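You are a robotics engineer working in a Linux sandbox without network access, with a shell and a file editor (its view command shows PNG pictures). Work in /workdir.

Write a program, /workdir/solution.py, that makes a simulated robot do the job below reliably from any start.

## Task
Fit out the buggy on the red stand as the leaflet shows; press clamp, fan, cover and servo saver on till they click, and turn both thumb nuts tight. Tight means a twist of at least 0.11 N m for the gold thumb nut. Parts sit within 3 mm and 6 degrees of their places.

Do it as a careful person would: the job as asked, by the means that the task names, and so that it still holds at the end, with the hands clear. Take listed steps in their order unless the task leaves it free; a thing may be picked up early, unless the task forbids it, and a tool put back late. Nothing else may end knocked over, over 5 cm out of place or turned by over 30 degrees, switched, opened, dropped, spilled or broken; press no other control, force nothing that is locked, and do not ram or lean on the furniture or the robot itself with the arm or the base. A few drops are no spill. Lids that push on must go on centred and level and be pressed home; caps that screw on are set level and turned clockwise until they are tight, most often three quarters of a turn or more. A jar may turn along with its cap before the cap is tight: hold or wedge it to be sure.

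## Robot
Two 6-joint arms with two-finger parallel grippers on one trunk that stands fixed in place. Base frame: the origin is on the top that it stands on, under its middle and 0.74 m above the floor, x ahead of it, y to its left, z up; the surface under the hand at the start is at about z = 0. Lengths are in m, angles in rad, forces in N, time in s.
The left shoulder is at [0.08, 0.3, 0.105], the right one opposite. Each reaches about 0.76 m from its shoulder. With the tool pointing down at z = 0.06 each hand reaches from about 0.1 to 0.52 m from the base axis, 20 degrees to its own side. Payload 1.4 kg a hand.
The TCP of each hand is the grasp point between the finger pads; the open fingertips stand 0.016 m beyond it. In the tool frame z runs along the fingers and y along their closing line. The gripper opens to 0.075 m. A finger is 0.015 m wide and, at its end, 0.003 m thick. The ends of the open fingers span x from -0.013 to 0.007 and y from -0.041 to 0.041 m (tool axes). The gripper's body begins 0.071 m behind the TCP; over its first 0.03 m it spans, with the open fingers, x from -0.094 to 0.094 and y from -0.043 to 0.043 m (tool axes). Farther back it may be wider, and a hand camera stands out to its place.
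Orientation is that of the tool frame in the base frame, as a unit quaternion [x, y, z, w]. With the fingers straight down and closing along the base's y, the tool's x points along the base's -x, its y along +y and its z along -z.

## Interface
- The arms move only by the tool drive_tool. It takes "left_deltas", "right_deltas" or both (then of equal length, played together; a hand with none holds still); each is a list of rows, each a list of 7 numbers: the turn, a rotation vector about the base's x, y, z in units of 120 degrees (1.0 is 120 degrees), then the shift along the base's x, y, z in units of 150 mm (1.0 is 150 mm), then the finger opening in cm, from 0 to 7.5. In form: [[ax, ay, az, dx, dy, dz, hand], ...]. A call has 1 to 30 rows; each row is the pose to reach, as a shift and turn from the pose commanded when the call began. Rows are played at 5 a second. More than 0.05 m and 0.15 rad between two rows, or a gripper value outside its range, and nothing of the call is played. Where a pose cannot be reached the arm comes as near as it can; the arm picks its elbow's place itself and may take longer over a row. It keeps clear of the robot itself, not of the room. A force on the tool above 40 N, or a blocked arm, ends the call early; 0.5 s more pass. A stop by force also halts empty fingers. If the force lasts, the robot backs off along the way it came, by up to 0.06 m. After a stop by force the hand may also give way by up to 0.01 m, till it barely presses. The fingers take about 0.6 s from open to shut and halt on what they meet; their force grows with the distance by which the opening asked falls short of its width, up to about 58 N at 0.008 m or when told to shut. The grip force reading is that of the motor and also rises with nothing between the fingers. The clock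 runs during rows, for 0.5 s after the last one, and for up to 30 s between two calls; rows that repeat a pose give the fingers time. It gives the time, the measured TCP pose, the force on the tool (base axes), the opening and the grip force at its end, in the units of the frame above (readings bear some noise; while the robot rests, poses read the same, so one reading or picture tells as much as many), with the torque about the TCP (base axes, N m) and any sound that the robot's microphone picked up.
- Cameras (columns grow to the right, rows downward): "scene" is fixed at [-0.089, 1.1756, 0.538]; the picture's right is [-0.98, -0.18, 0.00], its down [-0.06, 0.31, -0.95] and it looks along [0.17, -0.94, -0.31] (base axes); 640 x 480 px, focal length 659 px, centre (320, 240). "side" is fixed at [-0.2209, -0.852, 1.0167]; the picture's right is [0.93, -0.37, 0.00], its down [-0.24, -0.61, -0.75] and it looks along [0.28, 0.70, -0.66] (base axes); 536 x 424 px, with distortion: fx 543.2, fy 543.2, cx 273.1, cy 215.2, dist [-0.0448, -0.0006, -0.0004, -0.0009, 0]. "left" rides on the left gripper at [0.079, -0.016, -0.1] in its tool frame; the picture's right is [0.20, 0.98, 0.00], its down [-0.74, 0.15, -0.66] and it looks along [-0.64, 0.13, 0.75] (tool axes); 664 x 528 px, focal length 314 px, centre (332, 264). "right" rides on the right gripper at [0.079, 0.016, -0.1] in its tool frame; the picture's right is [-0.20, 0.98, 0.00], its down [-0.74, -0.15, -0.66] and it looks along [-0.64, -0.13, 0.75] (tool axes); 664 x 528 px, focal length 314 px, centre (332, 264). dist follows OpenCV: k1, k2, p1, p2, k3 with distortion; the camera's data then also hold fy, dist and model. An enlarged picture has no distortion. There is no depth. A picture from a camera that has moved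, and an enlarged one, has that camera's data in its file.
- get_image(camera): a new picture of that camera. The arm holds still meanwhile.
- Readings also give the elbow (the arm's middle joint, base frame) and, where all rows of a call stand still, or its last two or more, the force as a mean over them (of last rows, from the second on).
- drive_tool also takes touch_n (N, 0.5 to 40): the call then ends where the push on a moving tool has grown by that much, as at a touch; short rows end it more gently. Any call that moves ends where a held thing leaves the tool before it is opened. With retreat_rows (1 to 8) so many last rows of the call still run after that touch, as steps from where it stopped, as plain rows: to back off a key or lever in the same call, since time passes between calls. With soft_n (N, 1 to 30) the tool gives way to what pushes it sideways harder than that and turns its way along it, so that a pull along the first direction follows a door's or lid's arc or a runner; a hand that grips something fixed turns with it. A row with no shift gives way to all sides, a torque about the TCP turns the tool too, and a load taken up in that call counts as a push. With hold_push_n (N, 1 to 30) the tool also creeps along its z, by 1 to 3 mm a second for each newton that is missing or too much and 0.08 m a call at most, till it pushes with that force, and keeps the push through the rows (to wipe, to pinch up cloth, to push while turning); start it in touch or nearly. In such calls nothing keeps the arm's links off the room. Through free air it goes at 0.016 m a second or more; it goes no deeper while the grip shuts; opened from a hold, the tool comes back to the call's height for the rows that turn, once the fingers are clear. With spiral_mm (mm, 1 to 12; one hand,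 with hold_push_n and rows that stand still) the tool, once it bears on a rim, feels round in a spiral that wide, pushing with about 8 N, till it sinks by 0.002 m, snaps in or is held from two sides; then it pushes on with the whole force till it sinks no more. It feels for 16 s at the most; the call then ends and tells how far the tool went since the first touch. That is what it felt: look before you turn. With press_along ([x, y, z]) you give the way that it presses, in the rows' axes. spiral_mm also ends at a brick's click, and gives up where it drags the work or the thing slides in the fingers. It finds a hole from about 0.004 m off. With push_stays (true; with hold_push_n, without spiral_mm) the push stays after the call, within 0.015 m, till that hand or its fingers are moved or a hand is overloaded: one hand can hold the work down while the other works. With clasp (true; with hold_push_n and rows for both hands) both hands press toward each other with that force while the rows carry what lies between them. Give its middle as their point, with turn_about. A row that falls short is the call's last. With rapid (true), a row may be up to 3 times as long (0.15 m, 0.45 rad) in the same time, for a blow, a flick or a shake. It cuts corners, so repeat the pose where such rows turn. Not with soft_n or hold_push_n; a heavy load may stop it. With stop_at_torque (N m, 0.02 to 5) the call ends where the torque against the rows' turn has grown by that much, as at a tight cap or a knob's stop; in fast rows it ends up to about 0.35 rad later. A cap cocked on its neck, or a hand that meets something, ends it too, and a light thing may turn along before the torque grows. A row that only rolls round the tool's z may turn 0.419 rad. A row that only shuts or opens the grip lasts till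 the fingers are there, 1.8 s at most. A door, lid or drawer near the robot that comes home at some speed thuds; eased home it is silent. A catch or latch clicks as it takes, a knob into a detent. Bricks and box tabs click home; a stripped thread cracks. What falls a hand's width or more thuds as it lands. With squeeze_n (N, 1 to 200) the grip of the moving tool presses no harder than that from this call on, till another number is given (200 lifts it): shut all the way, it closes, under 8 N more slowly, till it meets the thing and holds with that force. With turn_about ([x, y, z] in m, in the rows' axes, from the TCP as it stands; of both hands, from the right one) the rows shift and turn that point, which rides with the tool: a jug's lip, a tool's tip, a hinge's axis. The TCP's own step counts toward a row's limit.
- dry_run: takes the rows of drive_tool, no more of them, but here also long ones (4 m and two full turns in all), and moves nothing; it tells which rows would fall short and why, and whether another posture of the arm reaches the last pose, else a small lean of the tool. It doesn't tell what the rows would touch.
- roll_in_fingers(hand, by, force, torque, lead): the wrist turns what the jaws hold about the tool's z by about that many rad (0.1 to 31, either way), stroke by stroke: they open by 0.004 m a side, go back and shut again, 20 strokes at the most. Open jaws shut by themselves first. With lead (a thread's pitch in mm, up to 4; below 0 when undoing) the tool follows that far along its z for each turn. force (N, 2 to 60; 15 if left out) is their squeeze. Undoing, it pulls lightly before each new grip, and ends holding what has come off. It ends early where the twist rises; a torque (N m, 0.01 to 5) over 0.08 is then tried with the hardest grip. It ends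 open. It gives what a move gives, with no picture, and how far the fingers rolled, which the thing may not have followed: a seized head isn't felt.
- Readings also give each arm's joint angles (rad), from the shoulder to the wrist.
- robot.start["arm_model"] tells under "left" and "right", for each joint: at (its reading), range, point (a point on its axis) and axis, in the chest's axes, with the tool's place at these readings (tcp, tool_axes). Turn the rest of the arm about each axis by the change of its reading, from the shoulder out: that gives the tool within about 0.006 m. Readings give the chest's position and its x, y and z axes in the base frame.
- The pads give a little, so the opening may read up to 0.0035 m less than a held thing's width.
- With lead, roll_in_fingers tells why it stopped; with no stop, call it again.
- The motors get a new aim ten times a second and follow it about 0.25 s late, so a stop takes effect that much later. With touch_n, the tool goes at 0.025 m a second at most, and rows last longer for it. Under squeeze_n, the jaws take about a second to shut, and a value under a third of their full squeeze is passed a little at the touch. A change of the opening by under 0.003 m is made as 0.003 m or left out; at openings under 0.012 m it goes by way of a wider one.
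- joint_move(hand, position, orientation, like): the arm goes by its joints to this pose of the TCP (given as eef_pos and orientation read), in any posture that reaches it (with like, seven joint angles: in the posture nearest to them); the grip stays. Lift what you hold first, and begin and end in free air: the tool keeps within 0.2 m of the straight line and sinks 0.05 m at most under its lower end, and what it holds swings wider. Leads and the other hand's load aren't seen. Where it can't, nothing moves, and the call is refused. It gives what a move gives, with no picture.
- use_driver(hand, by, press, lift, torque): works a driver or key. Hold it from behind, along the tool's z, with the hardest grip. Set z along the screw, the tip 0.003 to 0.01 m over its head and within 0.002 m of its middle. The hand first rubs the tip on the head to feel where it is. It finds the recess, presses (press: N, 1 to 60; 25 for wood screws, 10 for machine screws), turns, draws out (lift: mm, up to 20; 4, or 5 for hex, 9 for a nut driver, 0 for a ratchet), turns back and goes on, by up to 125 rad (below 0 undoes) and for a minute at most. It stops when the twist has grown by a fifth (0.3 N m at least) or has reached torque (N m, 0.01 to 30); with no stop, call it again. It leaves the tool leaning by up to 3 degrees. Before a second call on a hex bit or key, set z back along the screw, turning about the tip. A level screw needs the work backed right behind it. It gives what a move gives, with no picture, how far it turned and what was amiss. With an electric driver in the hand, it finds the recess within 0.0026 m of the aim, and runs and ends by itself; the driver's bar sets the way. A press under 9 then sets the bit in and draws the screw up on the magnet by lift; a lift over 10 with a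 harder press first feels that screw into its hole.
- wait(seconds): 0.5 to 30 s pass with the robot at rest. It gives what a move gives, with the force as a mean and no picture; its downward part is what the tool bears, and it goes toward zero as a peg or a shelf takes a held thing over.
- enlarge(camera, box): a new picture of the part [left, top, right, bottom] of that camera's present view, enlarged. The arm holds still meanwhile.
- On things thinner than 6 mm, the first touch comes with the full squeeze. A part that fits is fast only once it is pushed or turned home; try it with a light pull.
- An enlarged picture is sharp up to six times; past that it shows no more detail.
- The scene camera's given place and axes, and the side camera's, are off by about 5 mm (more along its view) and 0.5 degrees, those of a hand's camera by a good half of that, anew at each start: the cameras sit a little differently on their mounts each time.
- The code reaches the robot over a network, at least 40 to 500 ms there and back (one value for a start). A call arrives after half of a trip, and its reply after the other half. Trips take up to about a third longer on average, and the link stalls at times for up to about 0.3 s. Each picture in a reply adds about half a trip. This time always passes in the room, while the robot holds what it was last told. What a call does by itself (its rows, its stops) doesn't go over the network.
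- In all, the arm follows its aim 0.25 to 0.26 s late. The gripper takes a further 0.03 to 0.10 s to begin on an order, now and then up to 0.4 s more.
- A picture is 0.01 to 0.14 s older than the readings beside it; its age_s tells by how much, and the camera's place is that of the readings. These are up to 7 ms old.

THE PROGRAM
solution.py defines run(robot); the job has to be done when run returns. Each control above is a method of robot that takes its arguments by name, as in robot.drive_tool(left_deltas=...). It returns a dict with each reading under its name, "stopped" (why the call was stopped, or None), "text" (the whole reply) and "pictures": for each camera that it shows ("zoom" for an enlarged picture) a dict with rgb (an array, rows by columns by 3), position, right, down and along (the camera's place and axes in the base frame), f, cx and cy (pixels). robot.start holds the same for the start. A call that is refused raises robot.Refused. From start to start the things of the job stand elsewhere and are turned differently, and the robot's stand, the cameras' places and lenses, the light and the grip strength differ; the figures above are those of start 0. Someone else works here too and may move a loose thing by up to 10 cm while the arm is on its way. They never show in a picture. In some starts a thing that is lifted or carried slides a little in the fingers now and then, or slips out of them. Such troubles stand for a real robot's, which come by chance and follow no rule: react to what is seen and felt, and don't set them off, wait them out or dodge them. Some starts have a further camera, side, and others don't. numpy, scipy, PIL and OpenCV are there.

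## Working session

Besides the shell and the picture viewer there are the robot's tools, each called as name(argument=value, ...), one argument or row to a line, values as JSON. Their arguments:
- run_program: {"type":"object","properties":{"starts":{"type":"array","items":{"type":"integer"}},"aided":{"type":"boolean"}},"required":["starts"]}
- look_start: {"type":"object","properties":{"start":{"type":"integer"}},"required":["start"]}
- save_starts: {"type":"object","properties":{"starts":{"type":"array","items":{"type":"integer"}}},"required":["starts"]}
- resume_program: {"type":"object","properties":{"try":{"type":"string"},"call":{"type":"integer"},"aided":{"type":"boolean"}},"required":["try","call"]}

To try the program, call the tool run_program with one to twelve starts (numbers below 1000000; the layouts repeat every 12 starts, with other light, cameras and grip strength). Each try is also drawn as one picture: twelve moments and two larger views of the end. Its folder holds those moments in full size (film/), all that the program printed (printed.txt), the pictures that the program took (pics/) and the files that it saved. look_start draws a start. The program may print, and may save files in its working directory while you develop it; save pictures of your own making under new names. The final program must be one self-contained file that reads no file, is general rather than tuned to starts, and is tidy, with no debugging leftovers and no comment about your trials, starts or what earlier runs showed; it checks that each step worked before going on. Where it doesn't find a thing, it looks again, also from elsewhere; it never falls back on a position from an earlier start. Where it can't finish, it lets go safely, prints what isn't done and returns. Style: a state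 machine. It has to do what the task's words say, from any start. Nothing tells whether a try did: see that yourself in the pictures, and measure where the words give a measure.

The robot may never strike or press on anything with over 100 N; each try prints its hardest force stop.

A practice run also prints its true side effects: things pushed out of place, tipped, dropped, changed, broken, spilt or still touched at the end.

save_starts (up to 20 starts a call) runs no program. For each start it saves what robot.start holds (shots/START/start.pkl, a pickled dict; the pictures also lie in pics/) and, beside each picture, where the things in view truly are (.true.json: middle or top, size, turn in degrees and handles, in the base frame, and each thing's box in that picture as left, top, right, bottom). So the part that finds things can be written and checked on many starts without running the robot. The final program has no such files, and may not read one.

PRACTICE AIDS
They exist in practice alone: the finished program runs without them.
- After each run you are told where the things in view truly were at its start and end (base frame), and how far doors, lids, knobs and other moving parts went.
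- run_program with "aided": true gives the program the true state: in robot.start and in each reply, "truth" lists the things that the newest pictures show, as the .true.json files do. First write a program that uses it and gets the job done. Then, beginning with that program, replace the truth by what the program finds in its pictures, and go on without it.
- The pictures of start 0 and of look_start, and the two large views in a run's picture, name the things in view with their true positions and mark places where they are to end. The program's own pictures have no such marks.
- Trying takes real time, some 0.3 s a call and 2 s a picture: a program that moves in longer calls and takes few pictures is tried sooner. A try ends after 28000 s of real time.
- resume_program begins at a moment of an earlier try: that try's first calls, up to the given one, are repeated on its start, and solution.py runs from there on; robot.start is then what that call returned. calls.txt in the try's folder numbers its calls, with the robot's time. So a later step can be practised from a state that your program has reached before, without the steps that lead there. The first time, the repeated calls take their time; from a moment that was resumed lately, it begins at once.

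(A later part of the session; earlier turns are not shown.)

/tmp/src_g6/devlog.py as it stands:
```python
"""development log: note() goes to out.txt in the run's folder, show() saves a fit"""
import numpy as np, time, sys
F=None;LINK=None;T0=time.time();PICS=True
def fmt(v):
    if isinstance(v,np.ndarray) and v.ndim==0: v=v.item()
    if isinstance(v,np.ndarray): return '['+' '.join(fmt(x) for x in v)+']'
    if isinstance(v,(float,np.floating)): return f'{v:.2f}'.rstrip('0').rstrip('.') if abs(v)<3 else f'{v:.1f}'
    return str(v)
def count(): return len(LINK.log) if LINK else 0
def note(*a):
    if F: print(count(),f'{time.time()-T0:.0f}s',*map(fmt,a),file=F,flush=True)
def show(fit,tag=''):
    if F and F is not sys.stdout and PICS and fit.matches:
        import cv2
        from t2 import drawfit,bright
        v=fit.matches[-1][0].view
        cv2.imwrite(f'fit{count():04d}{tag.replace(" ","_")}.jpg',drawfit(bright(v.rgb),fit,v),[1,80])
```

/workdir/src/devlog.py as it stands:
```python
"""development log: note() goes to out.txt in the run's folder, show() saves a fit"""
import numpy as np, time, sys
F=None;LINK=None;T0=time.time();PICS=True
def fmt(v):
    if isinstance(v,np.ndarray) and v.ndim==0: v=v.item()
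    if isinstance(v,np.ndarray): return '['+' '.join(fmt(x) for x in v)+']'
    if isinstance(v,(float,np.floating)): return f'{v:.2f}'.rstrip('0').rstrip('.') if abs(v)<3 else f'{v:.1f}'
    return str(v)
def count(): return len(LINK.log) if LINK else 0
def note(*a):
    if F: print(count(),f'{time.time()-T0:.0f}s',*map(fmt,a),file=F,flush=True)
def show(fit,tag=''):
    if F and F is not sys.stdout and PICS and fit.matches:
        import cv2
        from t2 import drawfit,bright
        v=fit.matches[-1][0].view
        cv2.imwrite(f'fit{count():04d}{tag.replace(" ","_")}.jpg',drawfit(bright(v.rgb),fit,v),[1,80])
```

```bash
cd /workdir; cat dev/g1.py | sed -n 15,30p; cat dev/r.py; cat dev/ck.py; cat dev/z4.py
```

```text
    f=f'/tmp/table{i}.pkl'
    if not os.path.exists(f):
        if i==1: t=ck('034_start'+CK[i]).bench.table;t.beyond=np.zeros_like(t.bare)
        else:
            s=56+(i-56)%12;n=min(int(x.split('ck')[-1][:-4]) for x in glob.glob(f'/workdir/runs/040_start{s}/ck*.pkl'));t=ck(f'040_start{s}/ck{n}').bench.table
        t.trim();pickle.dump(t,open(f,'wb'))
    st=pickle.load(open(f'/workdir/shots/{i}/start.pkl','rb'));L=Link(Fake(st));A={h:Arm(L,h) for h in HANDS}
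    for a in A.values(): a.origin=inv(BB(i))
    b=Bench(A);b.buggy=[(BUGGY,np.eye(4))];b.table=pickle.load(open(f,'rb'));b.table.lean_back()
    b.parts=[Part(k,w) for k,w in true_parts(truth_of(i),i)]
    if i in HID and sum(p.kind is NUT for p in b.parts)<2: b.parts.append(Part(NUT,inv(BB(i))@flat(*HID[i])))
    if i==2: b.parts.append(Part(COVER,inv(BB(i))@flat(.362,.132,0,-76*DEG)))
    for p in b.parts: b.table.account_for(*p.thing,.012+.5*p.kind.shape.high[2])
    b.parts.sort(key=lambda p:KIT.index(p.kind));return b
def graspable(b,p): return min(cheapest(o.costs,o.hold)[0] for o in opts(b,p,p.where))
"""experiment runner: logging link, checkpoints, aided survey"""
import zlib,sys,os,pickle,time,copyreg,glob,traceback
sys.path[:0]=['/workdir/src','/workdir/dev']
import devlog
from s10_finder import *
from devtruth import *
from f1 import BB
from x import true_parts
np.set_printoptions(precision=4,suppress=True,linewidth=170)
def kind_named(n): return next(k for k in KIT if k.name==n)
copyreg.pickle(Kind,lambda k:(kind_named,(k.name,)))
def rebuild(c,d):
    o=c.__new__(c);o.__dict__.update(d);return o
copyreg.pickle(Table,lambda t:(rebuild,(Table,{k:v for k,v in vars(t).items() if k!='clutter'})))
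def unzipped(d):
    d=dict(d);d['colours']=np.frombuffer(zlib.decompress(d['colours']),np.int32).reshape(d['size'][::-1]);return rebuild(Record,d)
copyreg.pickle(Record,lambda r:(unzipped,({**vars(r),'colours':zlib.compress(r.colours.tobytes(),1)},)))
copyreg.pickle(type(BUGGY),lambda x:(the_buggy,()))
def the_buggy(): return BUGGY
def start_no(): return int(os.getcwd().split('start')[-1])
def nolink(): return None
class LogLink(Link):
    limit=1500
    def __init__(s,robot,n=0):
        super().__init__(robot);s.start=start_no();s.log=[None]*n;s.seen={};s.truth=None;s.chassis=BB(start_no());s.take(robot.start)
        devlog.LINK=s;devlog.F=open('out.txt','w');devlog.T0=time.time()
    def __reduce__(s): return nolink,()
    def take(s,r):
        if r.get('truth'):
            s.truth=r['truth']
            for t in s.truth:
                if kind_of(t): s.seen[t['name'],tuple(t['centre']) if 'gold' in t['name'] else 0]=t
                if t['name']=='buggy chassis': s.chassis=flat(*t['centre'][:2],0,(t['yaw']+90)*DEG)@flat(0,-.009)
    def call(s,name,**k):
        if time.time()-devlog.T0>s.limit: raise TimeoutError('dev limit')
        t=time.time();r=super().call(name,**k);s.take(r)
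        s.log.append(dict(n=len(s.log)+1,name=name,args=k,r={a:b for a,b in r.items() if a!='pictures'},dt=time.time()-t))
        if r.get('heard') or r.get('stopped'): note('   HEARD',r.get('heard'),r.get('stopped'))
        if 'out of reach' in r['text']: note('   REACH',r['text'].split('as far as the arm can')[1].split('\n')[0])
        return r
    def save(s): pickle.dump(s.log,open('log.pkl','wb'))
def checkpoint(L,state,tag=''):
    L.call('wait',seconds=.5);pickle.dump(state,open(f'ck{len(L.log)}.pkl','wb'));note('CHECKPOINT',tag)
def restore(robot,path):
    n=int(path.split('ck')[-1]);L=LogLink(robot,n);b=pickle.load(open(glob.glob('/workdir/runs/'+path.replace('/','*/')+'.pkl')[0],'rb'))
    for a in getattr(b,'bench',b).arms.values(): a.link=L
    return L,b
def opts(b,p,where,seated=False): return [Options(b.planned_space(a,p),p.kind,where,seated) for a in b.arms.values()]
def lean(h): return round(np.degrees(np.arccos(min(1,-h.tool[2,2]))))
from s11_job import *
class Aided(Job):
    stop=None;marks=('choose','seat')
    def attempt(s,state):
        n=state.__name__
        s.troubles-=n=='recover'
        if n=='give_up' or s.troubles<0 or n=='search' and s.rounds>6 or s.stop and s.stop(s,n): checkpoint(devlog.LINK,(s.__dict__,n),f'{n} {s.step}');return None
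        if n in s.marks and not getattr(s,'resumed',0): checkpoint(devlog.LINK,(s.__dict__,n),f'{n} {s.step}')
        s.resumed=0;return super().attempt(state)
def mend(job):
    """attributes that older checkpoints lack"""
    for k,v in dict(link=devlog.LINK,placed=False,clicks=0,rakings=0,wanted=[MOTOR],stuck=None,pushed=None,trouble=None,unsurveyed=None,raked_from=[]).items(): job.__dict__.setdefault(k,v)
    for a in job.bench.arms.values(): a.__dict__.setdefault('failures',[]);a.__dict__.setdefault('shyness',.005)
    if getattr(job,'finder',None): job.finder.__dict__.setdefault('fallen',set())
    for p in job.bench.parts: p.__dict__.setdefault('detours',0)
    if isinstance(job.bench.buggy,list): job.bench.buggy=np.eye(4)
    t=job.bench.table
    if not hasattr(t,'beyond'): t.beyond=np.zeros_like(t.bare);t.trim();t.lean_back()
def go_on(robot,path=None,stop=None,cls=Aided,step=None,limit=1500,troubles=6,profile=False):
    """runs the job from a checkpoint ('013/ck45') or from the start"""
    if path:
        n=int(path.split('ck')[-1]);L=LogLink(robot,n);D=pickle.load(open(glob.glob('/workdir/runs/'+path.replace('/','*/')+'.pkl')[0],'rb'))
        if isinstance(D,Bench): job=cls.__new__(cls);job.bench=D;job.step=job.setbacks=0;name='choose'
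        else: job=cls.__new__(cls);job.__dict__.update(D[0] if isinstance(D[0],dict) else D[0].__dict__);name=D[1]
        for a in job.bench.arms.values(): a.link=L
        job.resumed=1;mend(job);job.link=L
        if step is not None: job.step=step
    else: L=LogLink(robot);job=cls(L);name='locate'
    cls.stop=staticmethod(stop) if stop else None;L.limit=limit;job.troubles=troubles;cv2.setNumThreads(1)
    if profile:
        import cProfile;pr=cProfile.Profile();pr.enable()
    try: job.run(getattr(job,name))
    except Exception: traceback.print_exc(file=devlog.F)
    finally:
        L.save();note('END cpu',time.process_time(),'step',job.step)
        if profile: pr.dump_stats('prof.bin')
    return job
"""offline loading of a checkpoint: ck('025/ck376') -> job-like object with a still link"""
from r import *
class Still:
    def __init__(s,state): s.state=state;s.clicks=s.calls=0
def ck(path):
    f=glob.glob('/workdir/runs/'+path.replace('/','*/')+'.pkl')[0];D=pickle.load(open(f,'rb'));n=int(path.split('ck')[-1])
    log=pickle.load(open(os.path.dirname(f)+'/log.pkl','rb'));job=Aided.__new__(Aided)
    if isinstance(D,Bench): job.bench=D
    else: job.__dict__.update(D[0] if isinstance(D[0],dict) else D[0].__dict__)
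    for a in job.bench.arms.values(): a.link=Still(log[n-1]['r'])
    mend(job);return job
"""collects sights of the seated motor (true pose = seat) from run 040"""
from ck import *
import json
out=[]
for R in sorted(glob.glob('/workdir/runs/040_start*')):
    if not os.path.exists(R+'/out.txt'): continue
    T=open(R+'/out.txt').read().split('\n');n=[int(l.split()[0]) for l in T if l.endswith('CHECKPOINT choose 1')]
    if not n: continue
    n=n[0];job=ck(R.split('/')[-1]+f'/ck{n}');b=job.bench
    calls=[l.split() for l in open(R+'/calls.txt')];pc=[c for c in calls if c[-1] in('get_image','enlarge')]
    fs=sorted((f for f in glob.glob(R+'/pics/*.png') if not f.split('/')[-1].startswith('000')),key=lambda f:int(f.split('/')[-1].split('_')[0]))
    if len(fs)!=len(pc): print(R,'no pics',len(fs));continue
    two=[f for c,f in zip(pc,fs) if int(c[0])<=n][-2:];arm=b.arms[two[0].split('_')[-1][:-4]]
    P=[dict(json.load(open(f[:-4]+'.json')),rgb=cv2.imread(f)[...,::-1].copy()) for f in two]
    q=inverse(arm.hand,camera_of(P[0])@inv(arm.stated_mount))[0];s=Sight(arm,[View(p) for p in P],q);fit_buggy(b,s)
    out.append((R[-2:],P[1],s.camera,arm.mount,s.gap))
pickle.dump(out,open('/tmp/motor.pkl','wb'));print(len(out))
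```

```bash
cd /workdir && cat src/s8_sighting.py src/s9_handling.py
```

```text
from s7_grasps import *  # DEV

# ----------------------------------------------------------------------------------------------------------------------
# Sightings: of the fingers, of the buggy, and of parts whose place is roughly known
# ----------------------------------------------------------------------------------------------------------------------
FAR_HALF = [166, 0, 498, 264]


def zoom_on(arm, points, most=4.0):
    return box_round(apply(inv(arm.tool() @ arm.mount), points), 1.3, most)


def fit_mount(sight):
    """Finds how the camera sits on the hand from where the fingers show."""
    arm, shape, guess = sight.arm, sight.hand[0], inv(camera_mount(sight.arm.hand))
    starts = [best_shift(sight.views[0], shape, shifted(guess, Z * depth * MM), reach=20) for depth in range(-9, 10, 3)]
    fits = [Fit(sight.views, shape, guess, [0.004] * 3 + [0.006] * 3, (), (12, 6, 3, 3), start=where)
            for where, _ in sorted(starts, key=lambda start: -start[1])[:3]]
    fit = max(fits, key=lambda fit: fit.score)
    note('mount', arm.hand, fit.score, step_of(inv(guess) @ fit.where) * 1000)  # DEV
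    arm.mount = inv(fit.where)
    sight.camera = arm.tool(sight.q) @ arm.mount
    return fit.score


def likely_poses(view, guess, others):
    """The poses of the buggy that suit a picture best, of those within a wide search round a guess."""
    axis = unit(apply(guess, BUGGY.middle))
    shifts = [best_shift(view, BUGGY, pose(turn(axis * k * 2.5 * DEG)) @ guess, others, 60) for k in range(-4, 5)]
    return [where for where, _ in sorted(shifts, key=lambda shift: -shift[1])[:3]]


def buggy_fit(sight, guess, prior, others, start):
    finest = max(view.f for view in sight.views)
    return Fit(sight.views, BUGGY, guess, prior, others, (0.025 * finest, 0.014 * finest, 6, 3.5), start)


def fit_buggy(bench, sight):
    """Fits the buggy in a sight and lets the arm learn from it; gives the world's pose as the arm believed it, or None."""
    arm, view, guess = sight.arm, sight.views[0], inv(sight.camera) @ bench.buggy
    others = sight.seen([part.thing for part in bench.parts if part is not arm.load])
    others += [(arm.load.kind.shape, inv(arm.mount) @ arm.held)] if arm.load else []
    starts = [guess]
    if len(arm.fixes) < 3:
        starts = likely_poses(view, guess, others)
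    elif len(arm.fixes) < 8:
        starts = [best_shift(view, BUGGY, guess, others, 24)[0], guess]
    for start in starts:
        fit = buggy_fit(sight, guess, arm.doubt(sight) * 9, others, start)
        note('buggy', arm.hand, fit.score, fit.points, step_of(sight.camera @ fit.where @ inv(bench.buggy)) * 1000); show(fit, 'b')  # DEV
        as_believed = fit.points > 400 and np.less(apart(guess, fit.where), (0.003, 0.015)).all()
        if fit.score > (0.42 if as_believed else 0.6) and fit.points > 80:
            world = fit.where @ inv(bench.buggy)
            arm.learn(sight.q, world, fit.information)
            sight.camera = inv(world)
            return arm.tool(sight.q) @ arm.mount @ world
    return None


def follow_buggy(bench, arm):
    """Looks from above how the buggy sits on its stand, in case it has been shoved."""
    for q in free_views(bench, arm, [Z * 0.05], [0.24, 0.28], [65, 80], 0.05, 3):
        bench.travel(arm, q, OPEN)
        sight = arm.look([None, FAR_HALF])
        guess, others = inv(sight.camera) @ bench.buggy, [sight.hand]
        starts = [start for yaw in (0, -15, 15) for start in likely_poses(sight.views[0], guess @ flat(0, 0, 0, yaw * DEG), others)]
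        fits = [buggy_fit(sight, guess, [0.02, 0.02, 0.005, 0.05, 0.05, 0.2], others, start) for start in starts]
        fit = max(fits, key=lambda fit: fit.score)
        note('follow', [round(fit.score, 2) for fit in fits], step_of(sight.camera @ fit.where) * 1000)  # DEV
        if fit.score > 0.5:
            if np.greater(apart(guess, fit.where), (0.003, 0.015)).any():
                bench.shift_buggy(sight.camera @ fit.where)
            return


def free_views(bench, arm, targets, distances, elevations, margin, count):
    """Some postures, drawn by chance, in which the arm's camera faces one of the targets and the arm has room."""
    azimuths = np.arange(12) * 30 * DEG + bench.random.random()
    cameras = cameras_facing(np.zeros(3), distances, np.radians(elevations), azimuths)
    cameras = shifted(bench.random.choice(cameras, 4000), bench.random.choice(targets, 4000))
    q, reach = arm.solve(cameras @ inv(arm.mount))
    q, space, found = q[reach > 0.06], bench.planned_space(arm, None), []
    for first in range(0, len(q), 100):
        if len(found) < count:
            found += list(q[first:first + 100][space.all(q[first:first + 100]) > margin])
    return found[:count]


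def calibrate(bench, arm, fixes):
    """Shows the arm the buggy from several sides, till it knows where its hand truly is; yields the sights."""
    for _ in range(3 * fixes):
        if len(arm.fixes) >= fixes:
            return
        if len(arm.fixes) < 2:
            views = free_views(bench, arm, [Z * 0.05], [0.3, 0.33], [50, 65, 80], 0.05, 30)
        else:
            targets = bench.random.uniform((-0.06, -0.1, 0.05), (0.06, 0.1, 0.05), (30, 3))
            views = free_views(bench, arm, targets, [0.2, 0.24, 0.3], [35, 45, 55, 70, 85], 0.035, 30)
        if views:
            known = np.array([q for q, *_ in arm.fixes] or [arm.q])
            sign = 1 if arm.fixes else -1
            bench.travel(arm, max(views, key=lambda q: sign * norm(known - q).min()), OPEN)
            sight = arm.look([None, FAR_HALF])
            if not arm.fixes:
                fit_mount(sight)
            if fit_buggy(bench, sight) is not None:
                yield sight
    raise Trouble(f'the {arm.hand} camera does not make out the buggy')


def fit_part(bench, sight, part, spread, search=0.0, shaded=False):
    """Fits a part near its believed pose; the spread is in the world's axes, the search an angle in the picture."""
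    view, shape, guess = sight.views[-1], part.kind.shape, inv(sight.camera) @ part.where
    others = sight.seen([thing for thing in bench.things(part) if thing[0].exact])
    middle, fits = pose(part.where[:3, :3].T, shape.middle), []

    def fitted(start, near=guess):
        return Fit([view], shape, near, covariance_in(middle, spread), others, (view.f * 0.015, 8, 5), start, shaded)

    for yaw in (0, -6, 6, -12, 12) if search and part.kind is not NUT else (0,):
        start = guess @ middle @ flat(0, 0, 0, yaw * DEG) @ inv(middle)
        fits.append(fitted(best_shift(view, shape, start, others, view.f * search)[0] if search else start))
        if fits[-1].score > 0.8:
            break
    fit = max(fits, key=lambda fit: fit.score)
    if search and part.kind in (STRAP, PACK):
        slides = np.arange(0.007, 0.03 if fit.score > 0.85 else 0.075, 0.007)
        fits += [fitted(start, start) for start in fit.where @ flat(0, np.r_[slides, -slides])]
        fit = max(fits, key=lambda other: other.score + 0.01 * (other is fit))
    note('part', part.kind.name, fit.score, fit.points, (sight.camera @ fit.where - part.where)[:3, 3] * 1000, turn_of((sight.camera @ fit.where @ inv(part.where))[:3, :3]) / DEG); show(fit, 'p')  # DEV
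    return fit


def fit_placed(bench, sight, part, seat):
    """Fits a part that has been let go on its seat. It may also lie on the rim, with one side or with all."""
    kind, fits = part.kind, []
    rises = [pose(turn(np.cross(side, Z) * kind.rim / (2 * side @ side)), Z * kind.rim / 2) for side in sides(kind)]
    for off in [np.eye(4), pose(p=Z * (kind.drop if kind is NUT else kind.rim))] + rises:
        part.where = seat @ off
        fits.append(fit_part(bench, sight, part, [0.002] * 3 + [0.02, 0.02, 0.06], 0.03 * bool(fits), True))
        if fits[0].score > 0.93:
            break
    fit = max(fits, key=lambda fit: fit.score + 0.03 * (fit is fits[0]))
    part.where = sight.camera @ fit.where
    return fit


def sides(kind):
    """The middles of those sides of a part that can get caught on a rim."""
    axes = {MOTOR: [X], PACK: [Y], STRAP: [Y], SAVER: [], NUT: []}.get(kind, [X, Y])
    return [sign * axis * (kind.shape.high - kind.shape.low) / 2 for axis in axes for sign in (-1, 1)]


def is_home(kind, where, seat):
    """Whether a part lies flat on its seat."""
    off = inv(seat) @ where
    heights = apply(off, [*sides(kind), np.zeros(3)])[:, 2]
    note('home?', heights.max() * 1000, np.ptp(heights) * 1000, off[:2, 3] * 1000, yaw_of(off) / DEG)  # DEV
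    return (max(heights.max(), np.ptp(heights)) < np.clip(0.6 * kind.rim, 0.0024, 0.0036) and norm(off[:2, 3]) < 0.0045
            and (kind is NUT or abs(yaw_of(off)) < 6 * DEG))


def fit_load(bench, sight):
    """Fits the part in the hand. The fingers centre it and square it up along their closing line, but it may have slid."""
    arm, view, shape = sight.arm, sight.views[-1], sight.arm.load.kind.shape
    others = sight.seen([thing for thing in bench.things(arm.load) if thing[0].exact])
    spin, down = 0.1 if arm.load.kind is SAVER else 0.015, unit(-sight.tool[2, :3] * (1, 0, 1))

    def fitted(slide, tilt, looseness):
        held = pose(p=TIP + slide * down) @ pose(rot(1, tilt)) @ pose(p=-TIP) @ arm.held
        spread = [0.002 * looseness, 0.0004, 0.001 * looseness, 0.012, 0.04 * looseness, spin]
        prior = covariance_in(inv(held) @ pose(p=TIP), spread)
        return Fit([view], shape, inv(arm.mount) @ held, prior, others, (view.f * 0.02, 8, 5), shaded=True)

    fit = fitted(0, 0, 1)
    if fit.score < 0.75:
        tried = [(slide * MM, 0) for slide in (4, 8, 12, 16)] + [(0, tilt * DEG) for tilt in (-25, -12, 12, 25)]
        other = max((fitted(*guess, 2.5) for guess in tried), key=lambda fit: fit.score)
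        fit = other if other.score > fit.score + 0.1 else fit
    note('load', arm.load.kind.name, fit.score, fit.points, (arm.mount @ fit.where - arm.held)[:3, 3] * 1000, turn_of((arm.mount @ fit.where @ inv(arm.held))[:3, :3]) / DEG); show(fit, 'l')  # DEV
    return fit
from s8_sighting import *  # DEV
from devtruth import versus, nut_truth  # DEV

# ----------------------------------------------------------------------------------------------------------------------
# Handwork
# ----------------------------------------------------------------------------------------------------------------------
NUT_TWIST = 0.13     # N m; the stop goes by what the twist has beyond the joints' friction
NUT_SQUEEZE = 40     # N; with this grip the fingers slip on the knurl before the thread can strip


class Lost(Trouble):
    """A part is not where it was believed to be."""


class Hand:
    """What an arm does with parts."""

    def __init__(self, bench, arm):
        self.bench, self.arm = bench, arm

    @property
    def where(self):
        """The pose of the part in the hand."""
        return self.arm.tool() @ self.arm.held

    def go(self, tool, gap=None):
        self.bench.travel(self.arm, self.arm.solve(tool)[0], gap)

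    def carry(self, poses, step=0.012, force=None, point=None):
        """Leads the part through some poses; at the last one it bears with a force on a point given in its own frame."""
        point = apply(poses[-1], np.zeros(3) if point is None else point)
        self.arm.glide([where @ inv(self.arm.held) for where in poses], step, None, force, point)

    def hover(self, where, tolerance=0.0006):
        self.carry([where])
        self.arm.settle(where @ inv(self.arm.held), tolerance)

    # Taking and leaving

    def look_again(self, part, where):
        """Has a last look at a part, and one more for as long as it is not quite where it was."""
        arm, part.where = self.arm, where
        for _ in range(3):
            sight, before = arm.look([zoom_on(arm, corners_round(part.kind, part.where))]), part.middle
            fit = fit_part(self.bench, sight, part, [0.006, 0.006, 0.001, 0.006, 0.006, 0.1], 0.05)
            if fit.points < 40:
                return
            part.where = sight.camera @ fit.where if fit.score > 0.3 else part.where
            if fit.score <= 0.3 or norm((part.where - where)[:3, 3]) > 0.02:
                break
            if norm(part.middle - before) < 0.006:
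                return
        raise Lost(f'the {part.kind.name} is not where it was')

    def grab(self, part, hold):
        """Closes the fingers on a part."""
        arm, kind = self.arm, part.kind
        self.go(shifted(hold.tool, hold.open_way[-1]), hold.gap)
        self.look_again(part, hold.where)
        versus(part, part.where)  # DEV
        tool = part.where @ hold.grasp
        near = shifted(tool, unit(hold.open_way[0]) * min(0.01, norm(hold.open_way[0])))
        arm.glide([shifted(tool, offset) for offset in hold.open_way[::-1]] + [near])
        arm.settle(near, 0.001, 2)
        arm.glide([tool], 0.003)
        arm.settle(tool, 0.001, 2)
        miss = (inv(tool) @ arm.tool())[:3, 3]
        if norm(miss) > 0.005:
            note('miss', miss * 1000, arm.reading('force'))  # DEV
            raise Trouble(f'the fingers do not get round the {kind.name}')
        arm.set_grip(0)
        note('grip', miss * 1000, arm.gap * 1000, hold.width * 1000, arm.reading('gripper_force'), arm.reading('force'))  # DEV
        if not self.grips(hold):
            self.leave(hold.gap, hold.open_way)
            raise Lost(f'the fingers did not close on the {kind.name} as they should')
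        arm.load, arm.held = part, shifted(inv(hold.grasp), -miss * (1, 0, 1))

    def lift(self, hold):
        tool = self.arm.tool()
        self.arm.glide([shifted(tool, offset) for offset in hold.loaded_way], 0.008)
        note('lifted', self.arm.gap * 1000, self.arm.reading('force'), (self.arm.tool() - tool)[:3, 3] * 1000 - hold.loaded_way[-1] * 1000)  # DEV
        if self.arm.load.kind in (PACK, STRAP):
            self.check_load()

    def grips(self, hold):
        return abs(self.arm.gap + 0.0007 - hold.width) < 0.003

    def check_load(self, sight=None):
        """Finds how the part sits in the fingers; tells whether it could be made out."""
        arm = self.arm
        if arm.gap < 0.003:
            raise Lost(f'the {arm.load.kind.name} has left the fingers')
        fit = fit_load(self.bench, sight or arm.look([zoom_on(arm, corners_round(arm.load.kind, self.where))]))
        if fit.score > 0.4:
            arm.held = arm.mount @ fit.where
        return fit.score > 0.5

    def has_slid(self, hold):
        slip = self.arm.held @ hold.grasp
        return norm(apply(slip, TIP) - TIP) > 0.007 or norm(turn_of(slip[:3, :3])) > 10 * DEG

    def hardships(self, poses, hold):
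        """How hard it is to have the part in these poses, as it now sits in the fingers."""
        return hold_costs(self.bench.space(self.arm), poses @ inv(self.arm.held), hold.width)[0]

    def check_hold(self, hold, wary, sight=None):
        """Makes sure that the part sits in the fingers as planned or, if not wary, at least so that the hand has room."""
        seen, slid = self.check_load(sight), self.has_slid(hold)
        if (slid or not seen) if wary else slid and np.isinf(self.hardships(hold.tool @ inv(hold.grasp), hold)):
            raise Trouble(f'the {self.arm.load.kind.name} does not sit well in the fingers')

    def leave(self, gap, way):
        """Opens the fingers and draws the hand back."""
        arm = self.arm
        arm.load = None
        arm.glide([arm.tool()])
        arm.set_grip(gap)
        tool = arm.tool()
        arm.glide([shifted(tool, offset) for offset in way], 0.008)

    def back_off(self):
        """Draws the hand, and what it holds, into free air."""
        arm, space = self.arm, self.bench.space(self.arm)
        if space.all(arm.q[None])[0] < 0.008:
            tool, load = arm.tool(), apply(arm.held, skin(arm.load.kind)) if arm.load else finger_cloud(arm.gap, FINGER_EDGES)
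            way = way_out(space, tool, arm.gap, load)[1] or [unit(Z - tool[:3, 2]) * 0.03]
            arm.glide([shifted(tool, offset) for offset in way], 0.006)

    def let_go(self, gap):
        self.arm.load = None
        self.arm.set_grip(max(self.arm.gap, gap))
        self.back_off()

    def land(self, where, beyond=0.004):
        """Lowers the part to a pose and some way beyond; tells how far above that pose it comes to rest."""
        self.hover(shifted(where, Z * 0.003))
        self.carry([shifted(where, -Z * beyond)], 0.0015)
        return (self.where - where)[2, 3]

    def put_down(self, hold):
        """Lays the part on the table. One that has slid in the fingers is levelled only as far as the hand has room for that."""
        part, shares = self.arm.load, np.linspace(0, 1, 5)
        self.go(shifted(hold.tool, hold.loaded_way[-1]))
        self.check_load()
        poses = between(hold.where, hold.tool @ self.arm.held, shares)
        poses = shifted(poses, -Z * apply(poses, part.kind.shape.corners)[..., 2].min(-1, keepdims=True))
        costs = np.max([self.hardships(shifted(poses, offset), hold) for offset in [0 * Z, *hold.loaded_way]], 0)
        where = poses[np.argmin(np.minimum(costs, 30 - 10 * shares) + 5 * shares)]
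        note('share', np.round(costs, 1))  # DEV
        self.carry([shifted(where, offset) for offset in hold.loaded_way[::-1]])
        self.land(where)
        part.where = resting(part.kind, self.where)
        note('put down', *self.off(where))  # DEV
        self.leave(hold.gap, hold.open_way)

    # Raking

    def rake(self, sweep):
        """Pushes a part along with the strap, bit by bit for as long as it yields, and comes back the same way."""
        arm, part = self.arm, sweep.pushed
        sight = arm.look([None, zoom_on(arm, corners_round(STRAP, self.where))])
        self.check_load(sight)
        if self.has_slid(sweep):
            raise Trouble('the strap has slid in the fingers')
        world = fit_buggy(self.bench, sight)
        start = sweep.where if world is None else world @ sweep.where
        way = [shifted(start, offset) for offset in sweep.loaded_way]
        self.carry(way[::-1], 0.008)
        self.hover(start, 0.001)
        for offset in along([sweep.shift], 0.025):
            self.carry([shifted(start, offset)], 0.006, unit(offset) * 0.5 * part.kind.weight, apply(inv(start), part.middle))
            note('raked', offset * 1000, *self.off(shifted(start, offset)))  # DEV
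            if (shifted(start, offset) - self.where)[:3, 3] @ unit(offset) > 0.012:
                break
        part.where = shifted(part.where, unit(sweep.shift) * max((self.where - start)[:3, 3] @ unit(sweep.shift) - RAKE_GAP, 0))
        self.carry([start, *way], 0.01)

    # Seating

    def sight_seat(self, hold):
        """Looks at the part in the hand and at its seat; gives the seat as the arm has it."""
        arm, kind, seat = self.arm, self.arm.load.kind, hold.where
        sight = arm.look([None, zoom_on(arm, np.vstack([corners_round(kind, where) for where in (seat, self.where)]))])
        self.check_hold(hold, False, sight)
        world = fit_buggy(self.bench, sight)
        if world is None:
            raise Trouble('the buggy is not where it was')
        arm.load.where = sight.tool @ arm.held
        versus(arm.load, arm.load.where)  # DEV
        for base in self.bench.parts:
            if base.kind.name == kind.base:
                fit = fit_part(self.bench, sight, base, [0.0005, 0.0005, 0.0003, 0.005, 0.005, 0.015])
                base.where = sight.camera @ fit.where if fit.score > 0.5 else base.where
                versus(base, base.where)  # DEV
                seat = base.where @ inv(base.seat) @ seat
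        return world @ seat

    def approach(self, hold, wary):
        """Brings the part over its seat; gives the seat as the arm has it."""
        kind = self.arm.load.kind
        self.go(shifted(hold.tool, hold.loaded_way[-1]))
        self.check_hold(hold, wary)
        self.carry([shifted(hold.where, offset) for offset in hold.loaded_way[:0:-1] + [Z * (kind.entry + 0.007)]])
        seat = self.sight_seat(hold)
        self.hover(shifted(seat, Z * (kind.entry + 0.004)), 0.001)
        return seat

    def seat(self, hold, wary):
        """Puts the part in its place and presses it on if it has to click; the fingers stay on it."""
        kind = self.arm.load.kind
        way_in = {MOTOR: self.lay_in, CLAMP: self.clip_on, SAVER: self.slip_on, STRAP: self.slip_on, NUT: self.slip_on}
        seat = self.approach(hold, wary)
        for _ in range(3):
            clicks = self.arm.link.clicks
            with contextlib.suppress(Stopped):
                if way_in.get(kind, self.slide_in)(seat) and (kind.button is None or self.press(clicks)):
                    return
            if self.arm.link.clicks > clicks and kind.button is not None or not self.comes_off():
                return
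            self.carry([shifted(self.where, Z * 0.003), shifted(seat, Z * (kind.entry + 0.007))], 0.004)
            seat = self.sight_seat(hold)
        raise Trouble(f'the {kind.name} does not go into its place')

    def lay_in(self, seat):
        """Lowers the motor behind its front plate, and then along that plate past the stop at its rear, rear end first."""
        ahead, seat = seat[:3, 0], seat @ pose(turn(-Y * DEG))
        self.hover(shifted(seat, Z * (MOTOR.entry + 0.003) - ahead * 0.0025), 0.001)
        self.carry([shifted(seat, Z * 0.014 - ahead * 0.0025)], 0.002)
        note('behind', *self.off(seat))  # DEV
        for height, down in ((0.014, 0), (MOTOR.drop, 1)):
            self.carry([shifted(seat, Z * height + ahead * 0.0015)], 0.0012, ahead * 1.4 - Z * down)
            note('along', *self.off(seat))  # DEV
        self.carry([shifted(seat, Z * MOTOR.drop + ahead * 0.0007)], 0.0012)
        note('laid', *self.off(seat))  # DEV
        return (self.where - seat)[2, 3] < MOTOR.drop + 0.0022

    def clip_on(self, seat):
        height = self.land(shifted(seat, Z * CLAMP.rim), 0.006)
        note('laid', *self.off(seat))  # DEV
        return height < 0.006

    def slip_on(self, seat):
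        """Taps the part on its studs, each time where its holes are the most likely to meet them, till it sinks.

        The first tap is meant to miss. It tells how high the studs are, and so how far the camera was out along its view.
        Where the part sinks only a little, it is on the edge of a hole, and the next taps stay close by.
        """
        kind, tool = self.arm.load.kind, self.arm.tool()
        guesses = self.bench.random.standard_t(5, (700, 3)) * (0.0013, 0.0013, 0.004 * (kind is STRAP))
        chances, bias = np.ones(len(guesses)), np.zeros(3)

        def nearness(aim):
            return np.exp(-(norm((guesses - aim) * (1, 1, 0.08 * (kind is STRAP))) / 0.0011) ** 2)

        view, neighbours = (tool @ self.arm.mount - seat)[:3, 3], nearness(guesses[:, None])
        rise = self.tap(seat, np.r_[unit(inv(seat)[:2, :3] @ tool[:3, 1]) * 0.0038, 0])[1]
        seat = shifted(seat, np.clip(rise, -0.0035, 0.0035) * np.r_[0.6 * view[:2] / view[2], 1])
        for _ in range(18):
            aim = guesses[(neighbours @ chances).argmax()] - bias
            tried, rise = self.tap(seat, aim)
            if rise > -0.0009:
                seat = shifted(seat, Z * 0.5 * rise)
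                chances *= 1 - 0.75 * nearness(tried)
            elif self.sink(seat, max(kind.rim - 0.005, 0)) < 0.7 * kind.rim:
                return kind is not STRAP or self.sink(seat, 0) < 0.003
            else:
                chances *= 0.2 + nearness(tried) ** 0.4 * (1 - 0.7 * nearness(tried) ** 3)
            bias += 0.35 * (tried - aim - bias)
        return False

    def tap(self, seat, aim):
        """Sets the part on its studs at an (x, y, yaw); gives the one at which it rests, and how far above their tops."""
        rim = self.arm.load.kind.rim
        top = seat @ flat(*aim[:2], rim, aim[2])
        above = shifted(top, Z * 0.003)
        self.carry([shifted(self.where, Z * max(0, (above - self.where)[2, 3])), above, top], 0.0015)
        note('tap', aim * 1000)  # DEV
        height = self.sink(seat, rim - 0.001)
        here = inv(seat) @ self.where
        return np.r_[here[:2, 3], yaw_of(here)], height - rim

    def sink(self, seat, height):
        """Pushes the part straight down toward a height over its seat; gives the height that it gets to."""
        here = inv(seat) @ self.where
        self.carry([seat @ flat(*here[:2, 3], height, yaw_of(here))] * 2, 0.002, -Z * 3.5)
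        note('   sink', height * 1000, *self.off(seat))  # DEV
        return (self.where - seat)[2, 3]

    def off(self, seat):  # DEV
        return np.r_[(self.where - seat)[:3, 3] * 1000, turn_of((self.where @ inv(seat))[:3, :3]) / DEG], self.arm.reading('force')  # DEV

    def slide_in(self, seat):
        """Sets the part on the rim of its tray, dips one corner into it, slides that home and brings the rest down."""
        kind = self.arm.load.kind
        way = np.r_[np.sign(inv(seat)[:2, :3] @ self.arm.tool()[:3, 0] + 0.01 * np.array([1, -1])) * (kind.corner != 0), 0]
        low = np.r_[kind.corner, 0] * way
        onward, push = seat[:3, :3] @ way, 1.8 + 0.4 * kind.weight
        start = shifted(seat, Z * kind.rim - onward * (0.0024 + 0.0002 * kind.weight))
        rim = self.land(start)
        note('rim', *self.off(seat))  # DEV
        angles = 0.0015 / np.clip(np.abs(kind.corner), 0.0143, 0.0344) * np.sign(low[:2])
        dip = pose(turn([-angles[1], angles[0], 0]))
        self.carry([shifted(start, Z * rim) @ dip], 0.003, -Z * 3, low)
        note('dip', *self.off(seat))  # DEV
        home = shifted(seat, onward * 0.0007 + Z * rim)
        self.carry([shifted(home, Z * kind.rim) @ dip], 0.001, onward * push - Z * 2, low)
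        note('slid', *self.off(seat))  # DEV
        self.carry([shifted(home, Z * (kind.rim - 0.002)), home], 0.002, onward * push - Z * 4)
        note('level', *self.off(seat))  # DEV
        self.carry([shifted(seat, Z * rim)], 0.001, -Z * 4)
        note('down', *self.off(seat))  # DEV
        return kind.button is not None or (self.where - seat)[2, 3] - rim < 0.4 * kind.rim

    def press(self, clicks):
        """Pushes the part straight down, harder and harder; tells whether it has clicked."""
        where, button, link = self.where, self.arm.load.kind.button, self.arm.link
        for force in range(9, 50, 6):
            if link.clicks > clicks or self.arm.reading('force')[2] > 28:
                break
            self.carry([where] * 2, 0.001, -Z * force, button * (1, 1, 0))
            note('press', force, *self.off(where))  # DEV
        self.carry([where] * 2, 0.001)
        return link.clicks > clicks

    def comes_off(self):
        """Tries the part with a pull that is too light to lift the buggy."""
        where = self.where
        self.carry([shifted(where, Z * 0.007)], 0.002)
        note('pull', *self.off(where))  # DEV
        if (self.where - where)[2, 3] > 0.0025:
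            return True
        self.carry([where], 0.002)
        return False

    # Tightening

    def tighten(self, arc):
        """Turns a nut stroke by stroke, till the twist has ended two strokes on end."""
        arm, stops = self.arm, 0
        self.go(shifted(arc[0], Z * 0.035), NUT_GAP)
        world = fit_buggy(self.bench, arm.look([None, FAR_HALF]))
        arc = arc if world is None else world @ arc
        arm.glide([arc[0]], 0.008)
        for stroke in range(450 // len(arc)):
            arm.settle(arc[0], 0.001, 2)
            starting = stroke * len(arc) < 50
            arm.set_grip(0, 12 if starting else NUT_SQUEEZE)
            if abs(arm.gap - 0.019) > 0.003:
                raise Lost('the thumb nut is not on its stud')
            stops = stops + 1 if self.meets_twist(arc, 2 * starting) else 0
            reached = apart(arc, arm.tool())[1].argmin()
            note('stroke', stroke, stops, reached, arm.reading('wrist_torque'), nut_truth(arc))  # DEV
            arm.set_grip(NUT_GAP)
            if stops == 2:
                break
            arm.follow(arm.solve(arc[reached::-1])[0])
        arm.glide([shifted(arm.tool(), Z * 0.04)], 0.008)
        return stops == 2

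    def meets_twist(self, arc, push):
        way = self.arm.solve(arc[1:])[0]
        try:
            self.arm.follow(way, push=self.arm.bearing(way[len(way) // 2], -Z * push), stop_at_torque=NUT_TWIST)
        except Stopped as stop:
            if 'torque' not in str(stop):
                raise
            return True
        return False
```

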